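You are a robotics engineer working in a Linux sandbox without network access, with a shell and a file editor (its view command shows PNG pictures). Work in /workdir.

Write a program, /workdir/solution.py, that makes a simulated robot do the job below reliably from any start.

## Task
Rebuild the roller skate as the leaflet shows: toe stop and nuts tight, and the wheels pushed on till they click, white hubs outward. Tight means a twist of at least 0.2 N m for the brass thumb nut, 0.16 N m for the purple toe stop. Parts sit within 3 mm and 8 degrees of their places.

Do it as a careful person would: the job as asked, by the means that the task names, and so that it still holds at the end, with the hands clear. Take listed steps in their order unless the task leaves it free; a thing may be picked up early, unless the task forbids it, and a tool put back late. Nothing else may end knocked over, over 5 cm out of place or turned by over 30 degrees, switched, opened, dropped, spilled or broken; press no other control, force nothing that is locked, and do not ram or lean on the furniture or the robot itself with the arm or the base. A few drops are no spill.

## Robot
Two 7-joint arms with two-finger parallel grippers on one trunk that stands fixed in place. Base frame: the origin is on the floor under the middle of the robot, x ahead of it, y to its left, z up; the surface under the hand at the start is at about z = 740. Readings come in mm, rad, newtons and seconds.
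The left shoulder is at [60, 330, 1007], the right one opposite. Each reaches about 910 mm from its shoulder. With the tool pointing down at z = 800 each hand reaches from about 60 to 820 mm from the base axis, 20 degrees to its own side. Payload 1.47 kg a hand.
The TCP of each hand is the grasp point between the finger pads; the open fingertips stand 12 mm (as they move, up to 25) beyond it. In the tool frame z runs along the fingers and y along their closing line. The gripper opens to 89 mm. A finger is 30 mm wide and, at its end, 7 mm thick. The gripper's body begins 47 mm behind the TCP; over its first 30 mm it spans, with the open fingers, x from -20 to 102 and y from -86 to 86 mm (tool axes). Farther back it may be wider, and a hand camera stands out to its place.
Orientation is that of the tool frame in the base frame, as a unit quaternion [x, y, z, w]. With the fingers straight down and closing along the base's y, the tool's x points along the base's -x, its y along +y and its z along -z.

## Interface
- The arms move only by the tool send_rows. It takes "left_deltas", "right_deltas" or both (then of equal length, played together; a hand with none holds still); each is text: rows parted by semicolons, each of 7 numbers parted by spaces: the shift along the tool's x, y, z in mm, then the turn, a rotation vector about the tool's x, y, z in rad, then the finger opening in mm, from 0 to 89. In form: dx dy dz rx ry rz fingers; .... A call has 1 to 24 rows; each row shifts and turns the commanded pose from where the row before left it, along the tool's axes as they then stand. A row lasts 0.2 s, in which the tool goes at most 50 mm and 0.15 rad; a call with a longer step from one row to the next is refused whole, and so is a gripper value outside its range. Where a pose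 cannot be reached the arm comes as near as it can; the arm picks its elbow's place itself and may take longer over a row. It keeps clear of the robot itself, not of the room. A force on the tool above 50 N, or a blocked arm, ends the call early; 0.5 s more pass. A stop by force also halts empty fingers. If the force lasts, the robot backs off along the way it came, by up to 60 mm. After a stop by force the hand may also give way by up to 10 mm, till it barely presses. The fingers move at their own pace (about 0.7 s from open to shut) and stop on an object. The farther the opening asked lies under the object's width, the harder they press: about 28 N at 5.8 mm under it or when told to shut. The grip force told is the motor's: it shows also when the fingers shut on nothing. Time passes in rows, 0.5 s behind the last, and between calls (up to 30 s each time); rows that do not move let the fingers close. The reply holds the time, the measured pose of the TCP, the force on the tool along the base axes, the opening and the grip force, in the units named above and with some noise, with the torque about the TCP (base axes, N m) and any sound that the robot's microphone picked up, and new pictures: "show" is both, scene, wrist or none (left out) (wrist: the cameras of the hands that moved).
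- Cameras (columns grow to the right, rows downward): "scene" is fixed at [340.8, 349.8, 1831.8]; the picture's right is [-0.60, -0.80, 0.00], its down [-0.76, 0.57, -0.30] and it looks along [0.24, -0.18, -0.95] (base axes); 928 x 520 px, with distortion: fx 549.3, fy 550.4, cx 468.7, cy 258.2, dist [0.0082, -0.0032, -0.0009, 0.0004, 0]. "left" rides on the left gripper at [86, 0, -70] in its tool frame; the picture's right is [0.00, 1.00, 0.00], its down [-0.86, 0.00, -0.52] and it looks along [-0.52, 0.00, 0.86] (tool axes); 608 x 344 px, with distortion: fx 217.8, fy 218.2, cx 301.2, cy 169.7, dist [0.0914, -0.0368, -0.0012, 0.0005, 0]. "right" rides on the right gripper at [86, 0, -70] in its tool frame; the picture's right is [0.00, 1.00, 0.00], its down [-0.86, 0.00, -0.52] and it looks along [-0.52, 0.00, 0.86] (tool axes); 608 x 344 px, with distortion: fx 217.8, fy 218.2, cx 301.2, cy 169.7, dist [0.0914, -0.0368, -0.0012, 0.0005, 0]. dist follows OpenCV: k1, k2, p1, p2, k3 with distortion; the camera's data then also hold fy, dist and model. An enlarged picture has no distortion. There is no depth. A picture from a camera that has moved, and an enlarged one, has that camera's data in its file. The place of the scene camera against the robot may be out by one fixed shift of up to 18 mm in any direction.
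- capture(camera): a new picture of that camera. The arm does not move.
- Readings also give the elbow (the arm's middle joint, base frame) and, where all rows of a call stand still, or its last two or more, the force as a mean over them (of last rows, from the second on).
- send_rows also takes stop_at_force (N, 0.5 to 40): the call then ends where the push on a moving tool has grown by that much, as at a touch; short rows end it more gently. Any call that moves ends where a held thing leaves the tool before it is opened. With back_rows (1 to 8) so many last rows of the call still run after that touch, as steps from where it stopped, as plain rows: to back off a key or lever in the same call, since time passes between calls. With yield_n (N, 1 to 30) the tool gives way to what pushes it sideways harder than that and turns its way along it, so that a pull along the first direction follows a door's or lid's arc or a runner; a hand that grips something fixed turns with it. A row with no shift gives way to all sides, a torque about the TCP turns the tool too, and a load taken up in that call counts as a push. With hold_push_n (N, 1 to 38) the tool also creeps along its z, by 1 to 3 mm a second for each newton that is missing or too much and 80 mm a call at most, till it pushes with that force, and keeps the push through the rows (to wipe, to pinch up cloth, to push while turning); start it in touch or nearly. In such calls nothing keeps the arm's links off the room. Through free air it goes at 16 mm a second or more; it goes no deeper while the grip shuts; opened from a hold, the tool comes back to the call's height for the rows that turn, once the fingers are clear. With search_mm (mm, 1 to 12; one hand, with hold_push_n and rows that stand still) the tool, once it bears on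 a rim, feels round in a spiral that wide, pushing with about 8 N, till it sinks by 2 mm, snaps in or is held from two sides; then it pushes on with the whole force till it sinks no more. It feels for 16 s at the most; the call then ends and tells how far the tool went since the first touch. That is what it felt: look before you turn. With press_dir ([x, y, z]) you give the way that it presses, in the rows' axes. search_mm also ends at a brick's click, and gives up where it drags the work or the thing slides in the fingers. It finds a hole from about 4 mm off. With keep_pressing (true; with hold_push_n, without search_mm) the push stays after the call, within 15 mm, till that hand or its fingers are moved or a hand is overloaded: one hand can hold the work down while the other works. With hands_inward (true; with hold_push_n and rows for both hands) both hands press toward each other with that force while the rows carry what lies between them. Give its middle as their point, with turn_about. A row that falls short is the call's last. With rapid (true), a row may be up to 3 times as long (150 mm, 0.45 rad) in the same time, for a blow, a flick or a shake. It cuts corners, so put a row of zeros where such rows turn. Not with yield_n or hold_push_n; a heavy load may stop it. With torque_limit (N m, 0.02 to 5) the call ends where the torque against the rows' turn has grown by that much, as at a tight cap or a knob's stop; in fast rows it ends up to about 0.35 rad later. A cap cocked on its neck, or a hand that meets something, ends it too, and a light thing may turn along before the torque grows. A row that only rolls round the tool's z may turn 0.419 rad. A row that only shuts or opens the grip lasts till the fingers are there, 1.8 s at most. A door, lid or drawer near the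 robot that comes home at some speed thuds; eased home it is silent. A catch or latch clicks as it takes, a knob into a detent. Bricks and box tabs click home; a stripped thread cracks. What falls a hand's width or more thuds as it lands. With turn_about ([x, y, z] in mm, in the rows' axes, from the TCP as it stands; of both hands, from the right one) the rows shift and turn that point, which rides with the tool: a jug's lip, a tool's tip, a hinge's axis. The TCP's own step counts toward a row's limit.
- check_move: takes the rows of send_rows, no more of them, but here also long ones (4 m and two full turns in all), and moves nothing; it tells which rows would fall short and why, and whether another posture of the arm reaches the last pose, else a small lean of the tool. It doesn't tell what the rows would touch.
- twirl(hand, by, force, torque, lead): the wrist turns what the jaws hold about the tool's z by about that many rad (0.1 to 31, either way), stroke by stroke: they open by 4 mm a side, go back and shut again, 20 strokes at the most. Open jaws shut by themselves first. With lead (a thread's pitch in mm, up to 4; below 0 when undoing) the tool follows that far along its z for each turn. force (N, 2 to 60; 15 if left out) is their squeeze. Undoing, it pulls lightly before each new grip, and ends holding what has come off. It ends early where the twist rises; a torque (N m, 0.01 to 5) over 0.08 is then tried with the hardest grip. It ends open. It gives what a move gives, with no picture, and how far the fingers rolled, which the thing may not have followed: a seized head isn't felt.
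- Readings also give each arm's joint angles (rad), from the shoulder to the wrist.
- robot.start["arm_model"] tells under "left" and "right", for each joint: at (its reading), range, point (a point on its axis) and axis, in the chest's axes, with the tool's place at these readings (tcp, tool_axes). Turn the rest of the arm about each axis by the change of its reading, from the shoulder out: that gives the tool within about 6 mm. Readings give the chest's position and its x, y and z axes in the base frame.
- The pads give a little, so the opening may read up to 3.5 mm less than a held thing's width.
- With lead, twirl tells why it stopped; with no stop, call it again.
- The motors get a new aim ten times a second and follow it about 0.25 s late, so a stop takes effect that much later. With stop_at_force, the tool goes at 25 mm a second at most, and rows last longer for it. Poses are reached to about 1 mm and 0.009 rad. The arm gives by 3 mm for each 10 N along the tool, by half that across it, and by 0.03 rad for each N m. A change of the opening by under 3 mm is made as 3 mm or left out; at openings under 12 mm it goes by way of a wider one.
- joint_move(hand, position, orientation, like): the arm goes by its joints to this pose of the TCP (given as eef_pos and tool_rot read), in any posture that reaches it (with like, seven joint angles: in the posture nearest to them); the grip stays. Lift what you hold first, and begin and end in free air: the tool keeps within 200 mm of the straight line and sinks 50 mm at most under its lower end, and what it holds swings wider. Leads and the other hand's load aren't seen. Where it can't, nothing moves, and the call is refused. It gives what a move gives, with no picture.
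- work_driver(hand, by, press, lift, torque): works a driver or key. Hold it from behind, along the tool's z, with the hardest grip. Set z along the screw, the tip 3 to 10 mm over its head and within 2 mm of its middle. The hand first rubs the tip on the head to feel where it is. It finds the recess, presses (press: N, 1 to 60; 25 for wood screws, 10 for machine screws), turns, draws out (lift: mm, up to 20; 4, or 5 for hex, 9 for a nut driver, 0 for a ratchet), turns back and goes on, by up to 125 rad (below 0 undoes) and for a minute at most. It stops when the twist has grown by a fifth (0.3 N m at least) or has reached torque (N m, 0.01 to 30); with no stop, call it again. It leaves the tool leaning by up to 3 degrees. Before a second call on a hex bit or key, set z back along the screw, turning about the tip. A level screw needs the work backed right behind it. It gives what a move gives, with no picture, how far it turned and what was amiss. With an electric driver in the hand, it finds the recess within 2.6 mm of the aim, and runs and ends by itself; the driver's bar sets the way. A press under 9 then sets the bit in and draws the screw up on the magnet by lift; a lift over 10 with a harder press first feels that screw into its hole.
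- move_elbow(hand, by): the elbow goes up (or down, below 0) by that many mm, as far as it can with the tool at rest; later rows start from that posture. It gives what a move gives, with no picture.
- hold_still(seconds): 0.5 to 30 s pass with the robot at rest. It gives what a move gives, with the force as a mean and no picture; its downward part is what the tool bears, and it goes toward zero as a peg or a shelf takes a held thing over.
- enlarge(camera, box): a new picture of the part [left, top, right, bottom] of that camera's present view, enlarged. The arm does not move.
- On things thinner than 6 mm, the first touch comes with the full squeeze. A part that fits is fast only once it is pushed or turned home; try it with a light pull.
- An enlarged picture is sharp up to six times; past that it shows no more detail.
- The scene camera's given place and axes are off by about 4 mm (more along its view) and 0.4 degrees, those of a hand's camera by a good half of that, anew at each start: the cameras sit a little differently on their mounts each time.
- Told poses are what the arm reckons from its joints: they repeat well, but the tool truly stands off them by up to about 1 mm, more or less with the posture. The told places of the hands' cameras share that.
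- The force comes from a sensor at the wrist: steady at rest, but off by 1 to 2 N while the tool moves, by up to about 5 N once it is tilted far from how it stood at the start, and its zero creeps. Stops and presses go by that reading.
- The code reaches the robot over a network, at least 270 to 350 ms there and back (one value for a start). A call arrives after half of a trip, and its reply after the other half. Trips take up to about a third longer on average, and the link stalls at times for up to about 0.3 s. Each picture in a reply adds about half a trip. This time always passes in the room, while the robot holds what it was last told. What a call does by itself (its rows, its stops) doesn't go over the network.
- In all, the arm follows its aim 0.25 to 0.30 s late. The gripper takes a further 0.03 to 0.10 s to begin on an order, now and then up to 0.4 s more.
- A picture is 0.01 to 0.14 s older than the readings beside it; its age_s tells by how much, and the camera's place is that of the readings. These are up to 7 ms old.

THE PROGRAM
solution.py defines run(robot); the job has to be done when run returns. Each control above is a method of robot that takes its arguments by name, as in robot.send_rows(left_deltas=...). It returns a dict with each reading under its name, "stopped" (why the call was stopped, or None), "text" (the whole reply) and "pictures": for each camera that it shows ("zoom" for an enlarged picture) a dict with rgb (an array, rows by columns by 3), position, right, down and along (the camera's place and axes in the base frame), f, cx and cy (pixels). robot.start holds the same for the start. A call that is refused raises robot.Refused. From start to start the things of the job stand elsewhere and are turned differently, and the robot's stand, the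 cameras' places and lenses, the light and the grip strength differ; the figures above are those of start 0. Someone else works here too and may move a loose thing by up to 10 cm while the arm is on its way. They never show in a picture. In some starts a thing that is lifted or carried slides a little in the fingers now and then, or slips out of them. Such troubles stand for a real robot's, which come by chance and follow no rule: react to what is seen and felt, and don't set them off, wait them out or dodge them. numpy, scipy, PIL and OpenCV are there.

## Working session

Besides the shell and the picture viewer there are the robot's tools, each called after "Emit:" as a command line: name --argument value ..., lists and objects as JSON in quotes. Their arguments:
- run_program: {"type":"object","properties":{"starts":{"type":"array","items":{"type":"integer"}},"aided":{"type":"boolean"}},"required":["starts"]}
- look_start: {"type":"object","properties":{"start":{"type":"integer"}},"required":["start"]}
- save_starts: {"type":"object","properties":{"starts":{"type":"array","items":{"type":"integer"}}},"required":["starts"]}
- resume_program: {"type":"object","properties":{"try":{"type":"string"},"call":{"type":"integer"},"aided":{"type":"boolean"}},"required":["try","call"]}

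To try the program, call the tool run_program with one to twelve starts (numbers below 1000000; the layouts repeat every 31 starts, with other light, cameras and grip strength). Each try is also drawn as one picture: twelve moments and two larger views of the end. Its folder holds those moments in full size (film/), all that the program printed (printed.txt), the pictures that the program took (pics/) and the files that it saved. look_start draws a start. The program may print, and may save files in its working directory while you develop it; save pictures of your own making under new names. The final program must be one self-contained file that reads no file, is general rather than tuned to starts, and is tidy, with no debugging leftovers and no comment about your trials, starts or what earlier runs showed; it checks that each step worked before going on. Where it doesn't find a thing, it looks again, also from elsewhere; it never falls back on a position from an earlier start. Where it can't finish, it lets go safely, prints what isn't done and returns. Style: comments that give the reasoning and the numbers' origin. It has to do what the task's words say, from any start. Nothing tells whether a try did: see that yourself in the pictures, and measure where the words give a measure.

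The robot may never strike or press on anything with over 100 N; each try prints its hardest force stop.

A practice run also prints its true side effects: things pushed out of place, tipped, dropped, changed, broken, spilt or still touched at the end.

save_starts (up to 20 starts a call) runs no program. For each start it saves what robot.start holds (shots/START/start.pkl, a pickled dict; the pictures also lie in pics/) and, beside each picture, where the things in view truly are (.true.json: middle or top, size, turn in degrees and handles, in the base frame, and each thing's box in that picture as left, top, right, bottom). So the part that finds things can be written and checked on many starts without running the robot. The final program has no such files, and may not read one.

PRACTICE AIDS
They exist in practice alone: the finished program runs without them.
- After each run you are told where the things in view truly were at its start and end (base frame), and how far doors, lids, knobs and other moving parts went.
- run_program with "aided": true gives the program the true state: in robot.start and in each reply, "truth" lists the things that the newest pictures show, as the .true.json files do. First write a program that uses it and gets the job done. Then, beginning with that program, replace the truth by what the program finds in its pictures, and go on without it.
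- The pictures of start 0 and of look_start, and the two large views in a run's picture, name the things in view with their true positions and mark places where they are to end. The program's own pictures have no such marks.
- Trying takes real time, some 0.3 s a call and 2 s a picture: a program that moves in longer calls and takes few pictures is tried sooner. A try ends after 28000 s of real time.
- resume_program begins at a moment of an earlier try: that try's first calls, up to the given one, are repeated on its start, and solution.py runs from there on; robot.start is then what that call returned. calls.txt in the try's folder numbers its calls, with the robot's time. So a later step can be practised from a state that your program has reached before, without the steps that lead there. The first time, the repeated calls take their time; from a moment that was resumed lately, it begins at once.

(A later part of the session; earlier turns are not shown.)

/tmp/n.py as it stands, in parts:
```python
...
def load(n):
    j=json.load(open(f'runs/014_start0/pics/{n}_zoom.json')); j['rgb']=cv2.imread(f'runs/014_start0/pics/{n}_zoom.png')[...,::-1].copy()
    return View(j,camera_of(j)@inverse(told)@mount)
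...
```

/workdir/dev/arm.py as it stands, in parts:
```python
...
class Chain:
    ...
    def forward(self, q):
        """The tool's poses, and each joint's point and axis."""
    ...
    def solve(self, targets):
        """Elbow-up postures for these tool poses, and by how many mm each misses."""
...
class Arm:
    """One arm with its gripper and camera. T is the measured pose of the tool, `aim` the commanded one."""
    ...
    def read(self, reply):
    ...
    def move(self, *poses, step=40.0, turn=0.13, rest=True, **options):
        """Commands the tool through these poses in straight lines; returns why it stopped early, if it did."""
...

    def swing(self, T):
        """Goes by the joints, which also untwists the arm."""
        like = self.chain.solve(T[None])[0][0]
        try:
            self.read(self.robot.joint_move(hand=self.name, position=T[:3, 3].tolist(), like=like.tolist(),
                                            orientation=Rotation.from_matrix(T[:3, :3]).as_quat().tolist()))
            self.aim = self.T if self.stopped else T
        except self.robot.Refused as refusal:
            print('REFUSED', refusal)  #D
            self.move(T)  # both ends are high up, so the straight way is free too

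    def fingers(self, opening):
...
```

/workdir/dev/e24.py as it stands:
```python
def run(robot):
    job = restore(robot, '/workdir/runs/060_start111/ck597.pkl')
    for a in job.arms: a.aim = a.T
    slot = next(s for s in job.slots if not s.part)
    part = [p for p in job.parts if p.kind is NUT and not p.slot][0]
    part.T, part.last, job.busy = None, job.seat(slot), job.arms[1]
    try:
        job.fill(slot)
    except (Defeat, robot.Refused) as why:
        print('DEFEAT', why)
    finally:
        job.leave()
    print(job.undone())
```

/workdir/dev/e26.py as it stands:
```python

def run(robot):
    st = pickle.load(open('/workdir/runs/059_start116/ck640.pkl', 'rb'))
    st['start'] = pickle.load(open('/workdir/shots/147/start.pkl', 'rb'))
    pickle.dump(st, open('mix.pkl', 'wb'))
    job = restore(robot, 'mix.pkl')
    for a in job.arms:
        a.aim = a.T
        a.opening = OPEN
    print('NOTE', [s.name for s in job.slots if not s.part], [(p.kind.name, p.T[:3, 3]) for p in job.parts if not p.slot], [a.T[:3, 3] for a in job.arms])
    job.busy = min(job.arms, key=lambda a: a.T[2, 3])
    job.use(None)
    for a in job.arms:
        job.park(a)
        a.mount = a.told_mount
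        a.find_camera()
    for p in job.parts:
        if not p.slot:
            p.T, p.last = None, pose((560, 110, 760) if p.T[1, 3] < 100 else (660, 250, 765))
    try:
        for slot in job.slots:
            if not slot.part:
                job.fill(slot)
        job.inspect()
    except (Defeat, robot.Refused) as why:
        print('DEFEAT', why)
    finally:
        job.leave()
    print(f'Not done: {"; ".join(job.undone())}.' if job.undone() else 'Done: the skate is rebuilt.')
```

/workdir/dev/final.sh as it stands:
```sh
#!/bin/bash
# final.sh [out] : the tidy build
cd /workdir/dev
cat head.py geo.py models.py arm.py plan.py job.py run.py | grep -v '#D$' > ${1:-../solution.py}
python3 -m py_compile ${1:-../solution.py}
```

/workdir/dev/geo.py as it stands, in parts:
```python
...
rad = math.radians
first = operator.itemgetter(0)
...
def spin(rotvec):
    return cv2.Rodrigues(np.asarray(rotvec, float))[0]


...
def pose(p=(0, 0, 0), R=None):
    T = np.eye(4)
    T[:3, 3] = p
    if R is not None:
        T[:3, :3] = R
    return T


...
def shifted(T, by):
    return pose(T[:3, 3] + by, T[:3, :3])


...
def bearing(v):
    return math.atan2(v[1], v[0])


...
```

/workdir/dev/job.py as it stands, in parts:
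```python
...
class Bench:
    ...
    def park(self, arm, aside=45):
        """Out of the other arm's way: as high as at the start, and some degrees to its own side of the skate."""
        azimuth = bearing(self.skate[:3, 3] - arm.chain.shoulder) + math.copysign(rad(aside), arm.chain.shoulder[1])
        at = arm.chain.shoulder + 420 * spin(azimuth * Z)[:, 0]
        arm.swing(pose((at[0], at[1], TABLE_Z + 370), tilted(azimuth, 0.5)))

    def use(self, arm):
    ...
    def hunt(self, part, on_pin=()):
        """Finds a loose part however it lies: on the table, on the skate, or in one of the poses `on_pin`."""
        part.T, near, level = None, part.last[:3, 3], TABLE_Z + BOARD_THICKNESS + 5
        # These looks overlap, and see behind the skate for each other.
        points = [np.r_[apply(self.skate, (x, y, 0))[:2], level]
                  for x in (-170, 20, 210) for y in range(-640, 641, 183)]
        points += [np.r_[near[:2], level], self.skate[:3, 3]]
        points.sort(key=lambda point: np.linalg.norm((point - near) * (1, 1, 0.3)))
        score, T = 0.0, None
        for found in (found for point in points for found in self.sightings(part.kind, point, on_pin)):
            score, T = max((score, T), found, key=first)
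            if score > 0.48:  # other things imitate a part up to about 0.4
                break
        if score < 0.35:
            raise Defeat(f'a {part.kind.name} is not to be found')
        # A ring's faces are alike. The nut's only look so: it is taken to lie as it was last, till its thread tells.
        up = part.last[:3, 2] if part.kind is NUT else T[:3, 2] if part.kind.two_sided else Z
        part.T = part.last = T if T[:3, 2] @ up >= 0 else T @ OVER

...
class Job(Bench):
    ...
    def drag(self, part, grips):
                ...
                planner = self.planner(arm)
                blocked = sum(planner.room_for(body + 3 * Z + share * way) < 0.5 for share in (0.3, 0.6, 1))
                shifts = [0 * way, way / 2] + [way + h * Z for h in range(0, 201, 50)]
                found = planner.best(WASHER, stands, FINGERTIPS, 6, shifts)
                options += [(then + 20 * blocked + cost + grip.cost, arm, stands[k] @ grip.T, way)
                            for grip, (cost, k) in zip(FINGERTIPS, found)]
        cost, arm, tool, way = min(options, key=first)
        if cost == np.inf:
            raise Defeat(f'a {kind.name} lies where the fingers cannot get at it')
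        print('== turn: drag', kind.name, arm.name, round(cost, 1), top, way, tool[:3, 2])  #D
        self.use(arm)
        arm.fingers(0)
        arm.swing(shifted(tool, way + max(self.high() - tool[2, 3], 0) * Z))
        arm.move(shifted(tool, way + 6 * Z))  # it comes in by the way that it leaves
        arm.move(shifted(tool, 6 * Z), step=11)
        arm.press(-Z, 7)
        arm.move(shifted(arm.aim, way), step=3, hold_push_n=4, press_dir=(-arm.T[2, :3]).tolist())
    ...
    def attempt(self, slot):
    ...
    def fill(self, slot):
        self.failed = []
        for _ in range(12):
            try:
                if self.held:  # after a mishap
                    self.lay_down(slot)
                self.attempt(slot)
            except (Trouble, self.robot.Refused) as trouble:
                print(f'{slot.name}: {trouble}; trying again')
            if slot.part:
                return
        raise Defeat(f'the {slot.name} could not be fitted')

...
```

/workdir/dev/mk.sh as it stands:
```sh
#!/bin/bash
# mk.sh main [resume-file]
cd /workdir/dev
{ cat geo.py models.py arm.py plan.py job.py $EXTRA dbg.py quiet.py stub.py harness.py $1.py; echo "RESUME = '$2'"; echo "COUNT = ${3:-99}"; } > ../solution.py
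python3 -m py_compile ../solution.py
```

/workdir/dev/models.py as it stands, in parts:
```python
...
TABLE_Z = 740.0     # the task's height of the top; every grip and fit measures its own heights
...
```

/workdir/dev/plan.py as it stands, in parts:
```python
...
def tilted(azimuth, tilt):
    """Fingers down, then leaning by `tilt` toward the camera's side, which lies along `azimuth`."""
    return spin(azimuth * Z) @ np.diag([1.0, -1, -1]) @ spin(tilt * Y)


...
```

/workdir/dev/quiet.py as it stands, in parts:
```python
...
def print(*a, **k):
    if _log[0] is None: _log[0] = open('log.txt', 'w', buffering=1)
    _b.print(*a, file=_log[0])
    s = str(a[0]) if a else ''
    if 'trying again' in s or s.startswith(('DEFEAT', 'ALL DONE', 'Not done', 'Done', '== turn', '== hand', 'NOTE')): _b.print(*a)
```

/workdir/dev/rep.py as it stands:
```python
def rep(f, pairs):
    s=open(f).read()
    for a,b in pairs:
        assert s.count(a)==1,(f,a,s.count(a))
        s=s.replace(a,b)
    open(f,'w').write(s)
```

```bash
cd /workdir/dev; mkdir -p bak13; cp *.py bak13/; PYTHONPATH=. python3 - <<'E'
from rep import rep
rep('arm.py', [('''    def swing(self, T):
        """Goes by the joints, which also untwists the arm."""
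        like = self.chain.solve(T[None])[0][0]
        try:
            self.read(self.robot.joint_move(hand=self.name, position=T[:3, 3].tolist(), like=like.tolist(),
                                            orientation=Rotation.from_matrix(T[:3, :3]).as_quat().tolist()))
            self.aim = self.T if self.stopped else T
        except self.robot.Refused as refusal:
            print('REFUSED', refusal)  #D
            self.move(T)  # both ends are high up, so the straight way is free too
''', '''    def by_joints(self, T, untwisted=True):
        """A joint move; returns whether the robot found a way."""
        posture = {'like': self.chain.solve(T[None])[0][0].tolist()} if untwisted else {}
        try:
            self.read(self.robot.joint_move(hand=self.name, position=T[:3, 3].tolist(), **posture,
                                            orientation=Rotation.from_matrix(T[:3, :3]).as_quat().tolist()))
        except self.robot.Refused:
            print('NOTE refused', T[:3, 3], T[:3, 2], posture)  #D
            return False
        self.aim = self.T if self.stopped else T
        return True

    def drawn_in(self, azimuth):
        """An easy pose on this bearing from the shoulder: half stretched, and as high as at the start."""
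        at = self.chain.shoulder + 420 * spin(azimuth * Z)[:, 0]
        return pose((at[0], at[1], TABLE_Z + 370), tilted(azimuth, 0.5))

    def swing(self, T):
        """Goes by the joints, which also untwists the arm. A badly twisted arm has to be drawn in first."""
        if self.by_joints(T):
            return
        self.by_joints(self.drawn_in(bearing(self.T[:3, 3] - self.chain.shoulder)))
        if not (self.by_joints(T) or self.by_joints(T, untwisted=False)):
            self.move(T)  # both ends are high up, so the straight way is free too
''')])
rep('job.py', [('''        """Out of the other arm's way: as high as at the start, and some degrees to its own side of the skate."""
        azimuth = bearing(self.skate[:3, 3] - arm.chain.shoulder) + math.copysign(rad(aside), arm.chain.shoulder[1])
        at = arm.chain.shoulder + 420 * spin(azimuth * Z)[:, 0]
        arm.swing(pose((at[0], at[1], TABLE_Z + 370), tilted(azimuth, 0.5)))
''', '''        """Out of the other arm's way: some degrees to its own side of the skate."""
        azimuth = bearing(self.skate[:3, 3] - arm.chain.shoulder) + math.copysign(rad(aside), arm.chain.shoulder[1])
        arm.swing(arm.drawn_in(azimuth))
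'''), ("f'a {part.kind.name} is not to be found'", "f'the {part.kind.name} is not to be found'"),
 ("f'a {kind.name} lies where", "f'the {kind.name} lies where"),
 ("        for _ in range(12):\n            try:", "        for _ in range(18):  # a slip may take three attempts to make good: drag, turn over, fit\n            try:")])
s=open('e26.py').read()
a=s.index('    try:\n        for slot')
s=s[:a]+'''    slot = next(s for s in job.slots if not s.part)
    try:
        job.attempt(slot)
        print('NOTE attempt over', slot.part is not None, slot.fast)
    except Trouble as t:
        print('NOTE trouble', t)
'''
open('e27.py','w').write(s)
E
./mk.sh e27 ""
```

```text
(no output)
```

Emit:
resume_program --try "066_start147" --call 790

```text
start 147: the program ran to its end; ended at 1656 s after 35 calls; force stops 0; side effects: skate wheel00 is still touched; picture: runs/069_start147/film.png
truly, at the start (base frame, mm): steel washer middle [725.0, 267.0, 760.0], turned -86.0 degrees; orange cushion middle [721.0, 322.0, 756.0], turned -86.0 degrees; blue cushion middle [717.0, 376.0, 755.0], turned -86.0 degrees; steel washer middle [713.0, 431.0, 760.0], turned -86.0 degrees; skate truck middle [609.0, 437.0, 773.0], turned 4.0 degrees; steel washer middle [718.0, -113.0, 760.0], turned -80.0 degrees; orange cushion middle [727.0, -168.0, 756.0], turned -80.0 degrees; blue cushion middle [736.0, -222.0, 755.0], turned -80.0 degrees; steel washer middle [746.0, -276.0, 760.0], turned -80.0 degrees; skate truck middle [645.0, -306.0, 773.0], turned 10.0 degrees; pink wheel middle [621.0, 256.0, 780.0], turned -63.0 degrees; pink wheel middle [616.0, 324.0, 780.0], turned -63.0 degrees; brass thumb nut middle [709.0, 489.0, 755.0], turned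 -86.0 degrees; pink wheel middle [614.0, -128.0, 780.0], turned -103.0 degrees; pink wheel middle [625.0, -195.0, 780.0], turned -103.0 degrees; brass thumb nut middle [756.0, -333.0, 755.0], turned -80.0 degrees
truly, at the end (base frame, mm): 
NOTE ['front right wheel', 'front left wheel'] [('wheel', array([622.86, 256.61, 781.13])), ('wheel', array([ 613.81, -128.59,  780.94]))] [array([ 528.6,  395.3, 1044.8]), array([ 471.9, -413. , 1110.2])]
NOTE refused [ 648.12   25.07 1045.82] [ 0.32 -0.34 -0.88] {'like': [0.36090407950823217, 0.303505102381972, 0.08393232827601452, 1.5998135323273028, 0.2082142146030017, 0.7953985093085799, 1.830732015925121]}
NOTE refused [ 446.37  165.13 1110.  ] [ 0.44 -0.19 -0.88] {'like': [0.4028400041333472, -0.5776250110394233, -6.509887679097233e-07, 2.3452807994679707, 4.192910042627256e-05, 0.8738711689611138, -4.7802483041884914e-05]}
NOTE refused [ 648.12   25.07 1045.82] [ 0.32 -0.34 -0.88] {'like': [0.36090407950823217, 0.303505102381972, 0.08393232827601452, 1.5998135323273028, 0.2082142146030017, 0.7953985093085799, 1.830732015925121]}
NOTE refused [ 648.12   25.07 1045.82] [ 0.32 -0.34 -0.88] {}
NOTE trouble the way with the wheel ended early: out of reach
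```

```bash
cd /workdir; grep -h -B1 "swing<carry p" runs/0[3-6]*/log.txt | grep -v '^--' | cut -c1-175 | head -24; python3 - <<'E'
import pickle
s=pickle.load(open('/workdir/shots/147/start.pkl','rb'))
print(s['arm_model']['left']['range'])
E
cd dev; python3 - <<'E'
s=open('e27.py').read()
a=s.index('    slot = next(')
s=s[:a]+'''    slot = next(s for s in job.slots if not s.part)
    class Stop(Exception): pass
    plain = Arm.by_joints
    def J(arm, note, T, like):
        kw = {} if like is None else {'like': list(map(float, like))}
        try:
            arm.read(arm.robot.joint_move(hand=arm.name, position=T[:3, 3].tolist(), orientation=Rotation.from_matrix(T[:3, :3]).as_quat().tolist(), **kw))
            arm.aim = T
            print('NOTE ok', note, arm.joints, arm.gap); return True
        except arm.robot.Refused as r:
            print('NOTE no', note, r); return False
    def probe(arm, T, untwisted=True):
        if plain(arm, T, untwisted): return True
        print('NOTE stuck', arm.joints, arm.T[:3, 3], arm.T[:3, 2])
        like = arm.chain.solve(T[None])[0][0]
        J(arm, 'same pose, same joints', arm.aim, arm.joints)
        J(arm, 'up 20', shifted(arm.aim, 20 * Z), arm.joints)
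        if J(arm, 'goal', T, like): raise Stop
        if J(arm, 'goal higher', shifted(T, 80 * Z), like): raise Stop
        q = arm.joints.copy()
        for n in range(6):
            q = arm.joints + np.array([0.5, 0, -0.5, 0, 0, 0, 0])
            W = arm.chain.forward(q[None])[0][0]
            J(arm, f'unwind {n}', W, q)
            if J(arm, 'goal', T, like): raise Stop
        for n in range(3):
            arm.move(shifted(arm.aim, 25 * Y))
            print('NOTE back', arm.joints, arm.stopped)
            if J(arm, 'goal', T, like): raise Stop
        raise Stop
    Arm.by_joints = probe
    try:
        job.attempt(slot)
        print('NOTE attempt over', slot.part is not None, slot.fast)
    except Stop:
        pass
    except Trouble as t:
        print('NOTE trouble', t)
'''
open('e28.py','w').write(s)
E
./mk.sh e28 ""
```

```text
REFUSED it found no way there; nothing moved
1650.1 l move<swing<carry p[ 634.3   84.3 1045.5] F[-0.1  0.2 -1.5] M[-0.03 -0.11  0.01] g52.8 q-2.8 -0.1 3.1 2.2 -0.6 -0.2 2.3 left hand out of reach, approached as far as th
REFUSED it found no way there; nothing moved
1677.0 l move<swing<carry p[ 660.  -120.2 1048.2] F[-1.2 -0.5 -0.9] M[ 0.06 -0.24  0.06] g0.0 q-1.6 -1.4 1.4 1.4 1.3 0.9 3.1 left hand out of reach, approached as far as the a
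NOTE refused [ 648.12   25.07 1045.82] [ 0.32 -0.34 -0.88] {}
1654.7 l move<swing<carry p[ 633.7   84.9 1044.7] F[-0.6 -0.3 -1.8] M[ 0.   -0.18  0.06] g52.8 q-2.8 -0.1 3.1 2.2 -0.7 -0.2 2.4 left hand out of reach, approached as far as th
[[-3.05433, 3.05433], [-2.02458, 2.05949], [-3.05433, 3.05433], [-0.05236, 3.15905], [-3.05433, 3.05433], [-1.65806, 3.10669], [-3.05433, 3.05433]]
```

Emit:
resume_program --try "066_start147" --call 790

```text
start 147: the program ran to its end; ended at 1667 s after 40 calls; force stops 0; side effects: skate wheel00 is still touched; picture: runs/070_start147/film.png
truly, at the start (base frame, mm): steel washer middle [725.0, 267.0, 760.0], turned -86.0 degrees; orange cushion middle [721.0, 322.0, 756.0], turned -86.0 degrees; blue cushion middle [717.0, 376.0, 755.0], turned -86.0 degrees; steel washer middle [713.0, 431.0, 760.0], turned -86.0 degrees; skate truck middle [609.0, 437.0, 773.0], turned 4.0 degrees; steel washer middle [718.0, -113.0, 760.0], turned -80.0 degrees; orange cushion middle [727.0, -168.0, 756.0], turned -80.0 degrees; blue cushion middle [736.0, -222.0, 755.0], turned -80.0 degrees; steel washer middle [746.0, -276.0, 760.0], turned -80.0 degrees; skate truck middle [645.0, -306.0, 773.0], turned 10.0 degrees; pink wheel middle [621.0, 256.0, 780.0], turned -63.0 degrees; pink wheel middle [616.0, 324.0, 780.0], turned -63.0 degrees; brass thumb nut middle [709.0, 489.0, 755.0], turned -86.0 degrees; pink wheel middle [614.0, -128.0, 780.0], turned -103.0 degrees; pink wheel middle [625.0, -195.0, 780.0], turned -103.0 degrees; brass thumb nut middle [756.0, -333.0, 755.0], turned -80.0 degrees
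truly, at the end (base frame, mm): 
NOTE ['front right wheel', 'front left wheel'] [('wheel', array([622.86, 256.61, 781.13])), ('wheel', array([ 613.81, -128.59,  780.94]))] [array([ 528.6,  395.3, 1044.8]), array([ 471.9, -413. , 1110.2])]
NOTE refused [ 647.9    25.23 1045.82] [ 0.32 -0.34 -0.88] {'like': [0.3589015782190983, 0.3007025191396369, 0.08541721826798043, 1.6054659399806113, 0.21287486763430657, 0.7897100164135953, 1.8247638453464345]}
NOTE stuck [-2.79 -0.09  3.08  2.21 -0.61 -0.18  2.27] [ 635.5   84.5 1044.2] [ 0.77 -0.33 -0.55]
NOTE ok same pose, same joints [-2.79 -0.09  3.08  2.21 -0.62 -0.18  2.27] 52.8
NOTE ok up 20 [-2.62 -0.04  3.08  2.21  0.41 -0.12  1.35] 52.8
NOTE no goal it found no way there; nothing moved
NOTE no goal higher it found no way there; nothing moved
NOTE ok unwind 0 [-2.1  -0.04  2.58  2.2   0.49 -0.12  1.27] 52.8
NOTE no goal it found no way there; nothing moved
NOTE ok unwind 1 [-1.51 -0.05  1.99  2.19  0.52 -0.1   1.25] 52.8
NOTE no goal it found no way there; nothing moved
NOTE ok unwind 2 [-1.06 -0.07  1.55  2.17  0.65 -0.08  1.14] 52.8
NOTE ok goal [0.35 0.3  0.09 1.61 0.21 0.79 1.83] 52.8
```

```bash
cd /workdir/dev; cp bak13/arm.py bak13/job.py .; PYTHONPATH=. python3 - <<'E'
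from rep import rep
rep('arm.py', [('''    def swing(self, T):
        """Goes by the joints, which also untwists the arm."""
        like = self.chain.solve(T[None])[0][0]
        try:
            self.read(self.robot.joint_move(hand=self.name, position=T[:3, 3].tolist(), like=like.tolist(),
                                            orientation=Rotation.from_matrix(T[:3, :3]).as_quat().tolist()))
            self.aim = self.T if self.stopped else T
        except self.robot.Refused as refusal:
            print('REFUSED', refusal)  #D
            self.move(T)  # both ends are high up, so the straight way is free too
''', '''    def by_joints(self, T, like):
        """A joint move to the posture nearest to `like`; returns whether the robot found a way there."""
        try:
            self.read(self.robot.joint_move(hand=self.name, position=T[:3, 3].tolist(), like=like.tolist(),
                                            orientation=Rotation.from_matrix(T[:3, :3]).as_quat().tolist()))
        except self.robot.Refused:
            print('NOTE refused', self.joints, T[:3, 3], like)  #D
            return False
        self.aim = self.T if self.stopped else T
        return True

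    def swing(self, T):
        """Goes by the joints, which also untwists the arm. Both ends are high up, so the straight way is free."""
        like = self.chain.solve(T[None])[0][0]
        for _ in range(12):  # where the robot finds no way at once, in stages of 0.5 rad: 12 span a joint's range
            if self.by_joints(T, like):
                return
            share = 0.5 / max(np.abs(like - self.joints).max(), 0.5)
            q = self.joints + share * (like - self.joints)
            stage = pose((self.T + share * (T - self.T))[:3, 3], self.chain.forward(q[None])[0][0, :3, :3])
            if not self.by_joints(stage, q):
                break
        self.move(T)
''')])
rep('job.py', [("f'a {part.kind.name} is not to be found'", "f'the {part.kind.name} is not to be found'"),
 ("f'a {kind.name} lies where", "f'the {kind.name} lies where"),
 ("        for _ in range(12):\n            try:", "        for _ in range(18):  # a slip may take three attempts to make good: drag, turn over, fit\n            try:")])
E
./mk.sh e27 ""
```

```text
(no output)
```

Emit:
resume_program --try "066_start147" --call 790

```text
start 147: the program ran to its end; ended at 1706 s after 59 calls; force stops 0; side effects: none; picture: runs/071_start147/film.png
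truly, at the start (base frame, mm): steel washer middle [725.0, 267.0, 760.0], turned -86.0 degrees; orange cushion middle [721.0, 322.0, 756.0], turned -86.0 degrees; blue cushion middle [717.0, 376.0, 755.0], turned -86.0 degrees; steel washer middle [713.0, 431.0, 760.0], turned -86.0 degrees; skate truck middle [609.0, 437.0, 773.0], turned 4.0 degrees; steel washer middle [718.0, -113.0, 760.0], turned -80.0 degrees; orange cushion middle [727.0, -168.0, 756.0], turned -80.0 degrees; blue cushion middle [736.0, -222.0, 755.0], turned -80.0 degrees; steel washer middle [746.0, -276.0, 760.0], turned -80.0 degrees; skate truck middle [645.0, -306.0, 773.0], turned 10.0 degrees; pink wheel middle [621.0, 256.0, 780.0], turned -63.0 degrees; pink wheel middle [616.0, 324.0, 780.0], turned -63.0 degrees; brass thumb nut middle [709.0, 489.0, 755.0], turned -86.0 degrees; pink wheel middle [614.0, -128.0, 780.0], turned -103.0 degrees; pink wheel middle [625.0, -195.0, 780.0], turned -103.0 degrees; brass thumb nut middle [756.0, -333.0, 755.0], turned -80.0 degrees
truly, at the end (base frame, mm): 
NOTE ['front right wheel', 'front left wheel'] [('wheel', array([622.86, 256.61, 781.13])), ('wheel', array([ 613.81, -128.59,  780.94]))] [array([ 528.6,  395.3, 1044.8]), array([ 471.9, -413. , 1110.2])]
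NOTE refused [-2.78 -0.09  3.08  2.21 -0.62 -0.17  2.28] [ 647.09   25.1  1045.82] [0.36 0.3  0.08 1.61 0.21 0.78 1.83]
NOTE refused [-1.74 -0.19  2.06  2.23 -0.39 -0.22  2.23] [ 647.09   25.1  1045.82] [0.36 0.3  0.08 1.61 0.21 0.78 1.83]
NOTE refused [-1.68 -0.25  2.02  2.21 -0.29 -0.24  2.31] [ 647.09   25.1  1045.82] [0.36 0.3  0.08 1.61 0.21 0.78 1.83]
NOTE refused [-1.67 -0.29  2.02  2.21 -0.22 -0.28  2.37] [ 647.09   25.1  1045.82] [0.36 0.3  0.08 1.61 0.21 0.78 1.83]
NOTE refused [-1.64 -0.36  1.96  2.19 -0.36 -0.33  2.61] [ 647.09   25.1  1045.82] [0.36 0.3  0.08 1.61 0.21 0.78 1.83]
NOTE attempt over True True
```

```bash
cd /workdir/dev; cp arm.py bak13/arm_straight.py; PYTHONPATH=. python3 - <<'E'
from rep import rep
rep('arm.py', [('''            stage = pose((self.T + share * (T - self.T))[:3, 3], self.chain.forward(q[None])[0][0, :3, :3])
''', '''            stage, straight = self.chain.forward(q[None])[0][0], (self.T + share * (T - self.T))[:3, 3]
            stage[:3, 3] = np.clip(stage[:3, 3], straight - (80, 80, 0), straight + 80)  # near that way, never under it
''')])
E
./mk.sh e27 ""
```

```text
(no output)
```

Emit:
resume_program --try "066_start147" --call 790

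```text
start 147: the program ran to its end; ended at 1696 s after 50 calls; force stops 0; side effects: none; picture: runs/072_start147/film.png
truly, at the start (base frame, mm): steel washer middle [725.0, 267.0, 760.0], turned -86.0 degrees; orange cushion middle [721.0, 322.0, 756.0], turned -86.0 degrees; blue cushion middle [717.0, 376.0, 755.0], turned -86.0 degrees; steel washer middle [713.0, 431.0, 760.0], turned -86.0 degrees; skate truck middle [609.0, 437.0, 773.0], turned 4.0 degrees; steel washer middle [718.0, -113.0, 760.0], turned -80.0 degrees; orange cushion middle [727.0, -168.0, 756.0], turned -80.0 degrees; blue cushion middle [736.0, -222.0, 755.0], turned -80.0 degrees; steel washer middle [746.0, -276.0, 760.0], turned -80.0 degrees; skate truck middle [645.0, -306.0, 773.0], turned 10.0 degrees; pink wheel middle [621.0, 256.0, 780.0], turned -63.0 degrees; pink wheel middle [616.0, 324.0, 780.0], turned -63.0 degrees; brass thumb nut middle [709.0, 489.0, 755.0], turned -86.0 degrees; pink wheel middle [614.0, -128.0, 780.0], turned -103.0 degrees; pink wheel middle [625.0, -195.0, 780.0], turned -103.0 degrees; brass thumb nut middle [756.0, -333.0, 755.0], turned -80.0 degrees
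truly, at the end (base frame, mm): 
NOTE ['front right wheel', 'front left wheel'] [('wheel', array([622.86, 256.61, 781.13])), ('wheel', array([ 613.81, -128.59,  780.94]))] [array([ 528.6,  395.3, 1044.8]), array([ 471.9, -413. , 1110.2])]
NOTE refused [-2.78 -0.08  3.07  2.21 -0.62 -0.17  2.28] [ 647.93   25.52 1045.82] [0.36 0.3  0.09 1.6  0.21 0.79 1.83]
NOTE refused [-2.11 -0.02  2.43  2.12 -0.45 -0.02  2.18] [ 647.93   25.52 1045.82] [0.36 0.3  0.09 1.6  0.21 0.79 1.83]
NOTE attempt over True True
```

```bash
cd /workdir; grep -E "by_joints|refused" runs/072_start147/log.txt | tail -12 | cut -c1-190
```

```text
1586.4 l by_joints<swing<park p[ 435.4  517.1 1110. ] F[-0.7 -0.6 -1.1] M[ 0.14 -0.17  0.02] g64.8 q-0.5 -0.6 -0.0 2.3 -0.0 0.9 0.0
1587.5 l by_joints<swing<park p[ 435.5  517.1 1110.1] F[-0.7 -0.5 -0.9] M[ 0.12 -0.15  0.02] g64.8 q-0.5 -0.6 -0.0 2.3 -0.0 0.9 0.0
1591.6 r by_joints<swing<park p[ 471.9 -413.  1110.2] F[-1.5 -0.1  0.1] M[ 0.02 -0.15  0.01] g64.8 q-0.2 -0.6 -0.0 2.3 -0.0 0.9 0.0
1596.8 l by_joints<swing<overlook p[ 614.2  256.2 1045.7] F[-0.6 -0.5 -0.9] M[ 0.07 -0.16  0.03] g43.6 q0.1 -0.0 0.0 2.0 0.0 0.7 -0.0
1613.3 l by_joints<swing<overlook p[ 517.2  129.2 1046.7] F[-0.7 -0.5 -1. ] M[ 0.05 -0.16  0.05] g88.8 q0.4 -0.2 0.0 2.2 -0.0 0.7 0.0
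1635.3 l by_joints<swing<take p[ 634.2  257.8 1045.8] F[-0.9 -0.8 -1.1] M[ 0.09 -0.22  0.09] g88.8 q-1.2 -0.2 1.2 2.4 -0.2 -0.2 0.4
NOTE refused [-2.78 -0.08  3.07  2.21 -0.62 -0.17  2.28] [ 647.93   25.52 1045.82] [0.36 0.3  0.09 1.6  0.21 0.79 1.83]
1657.2 l by_joints<swing<carry p[ 650.3   95.7 1110.9] F[-0.6 -0.3 -1.8] M[ 0.01 -0.14  0.03] g52.8 q-2.1 -0.0 2.4 2.1 -0.5 -0.0 2.2
NOTE refused [-2.11 -0.02  2.43  2.12 -0.45 -0.02  2.18] [ 647.93   25.52 1045.82] [0.36 0.3  0.09 1.6  0.21 0.79 1.83]
1659.3 l by_joints<swing<carry p[ 659.8  107.7 1158.3] F[-0.8 -0.2 -2. ] M[-0.01 -0.24  0.05] g52.8 q-1.6 0.0 1.9 2.0 -0.3 0.1 2.1
1662.5 l by_joints<swing<carry p[ 648.    25.9 1045.3] F[-1.  -0.4 -1.3] M[ 0.03 -0.17  0.07] g52.8 q0.4 0.3 0.1 1.6 0.2 0.8 1.8
```

```bash
cd /workdir/dev; ./final.sh; cp ../solution.py final_v3.py; diff final_v2.py final_v3.py; awk 'length>120' ../solution.py | wc -l; grep -n "print(\|open(\|pickle" ../solution.py; python3 -m pyflakes ../solution.py 2>&1 | head; ls ../runs | grep -E "start20[0-9]$"
```

```text
773,775c773,774
<     def swing(self, T):
<         """Goes by the joints, which also untwists the arm."""
<         like = self.chain.solve(T[None])[0][0]
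---
>     def by_joints(self, T, like):
>         """A joint move to the posture nearest to `like`; returns whether the robot found a way there."""
779,781c778,795
<             self.aim = self.T if self.stopped else T
<         except self.robot.Refused as refusal:
<             self.move(T)  # both ends are high up, so the straight way is free too
---
>         except self.robot.Refused:
>             return False
>         self.aim = self.T if self.stopped else T
>         return True
> 
>     def swing(self, T):
>         """Goes by the joints, which also untwists the arm. Both ends are high up, so the straight way is free."""
>         like = self.chain.solve(T[None])[0][0]
>         for _ in range(12):  # where the robot finds no way at once, in stages of 0.5 rad: 12 span a joint's range
>             if self.by_joints(T, like):
>                 return
>             share = 0.5 / max(np.abs(like - self.joints).max(), 0.5)
>             q = self.joints + share * (like - self.joints)
>             stage, straight = self.chain.forward(q[None])[0][0], (self.T + share * (T - self.T))[:3, 3]
>             stage[:3, 3] = np.clip(stage[:3, 3], straight - (80, 80, 0), straight + 80)  # near that way, never under it
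>             if not self.by_joints(stage, q):
>                 break
>         self.move(T)
1254c1268
<             raise Defeat(f'a {part.kind.name} is not to be found')
---
>             raise Defeat(f'the {part.kind.name} is not to be found')
1608c1622
<             raise Defeat(f'a {kind.name} lies where the fingers cannot get at it')
---
>             raise Defeat(f'the {kind.name} lies where the fingers cannot get at it')
1902c1916
<         for _ in range(12):
---
>         for _ in range(18):  # a slip may take three attempts to make good: drag, turn over, fit
0
1922:                print(f'{slot.name}: {trouble}; trying again')
1960:        print(f'Giving up: {why}.')
1963:    print(f'Not done: {"; ".join(job.undone())}.' if job.undone() else 'Done: the skate is rebuilt.')
python3.13: No module named pyflakes
```

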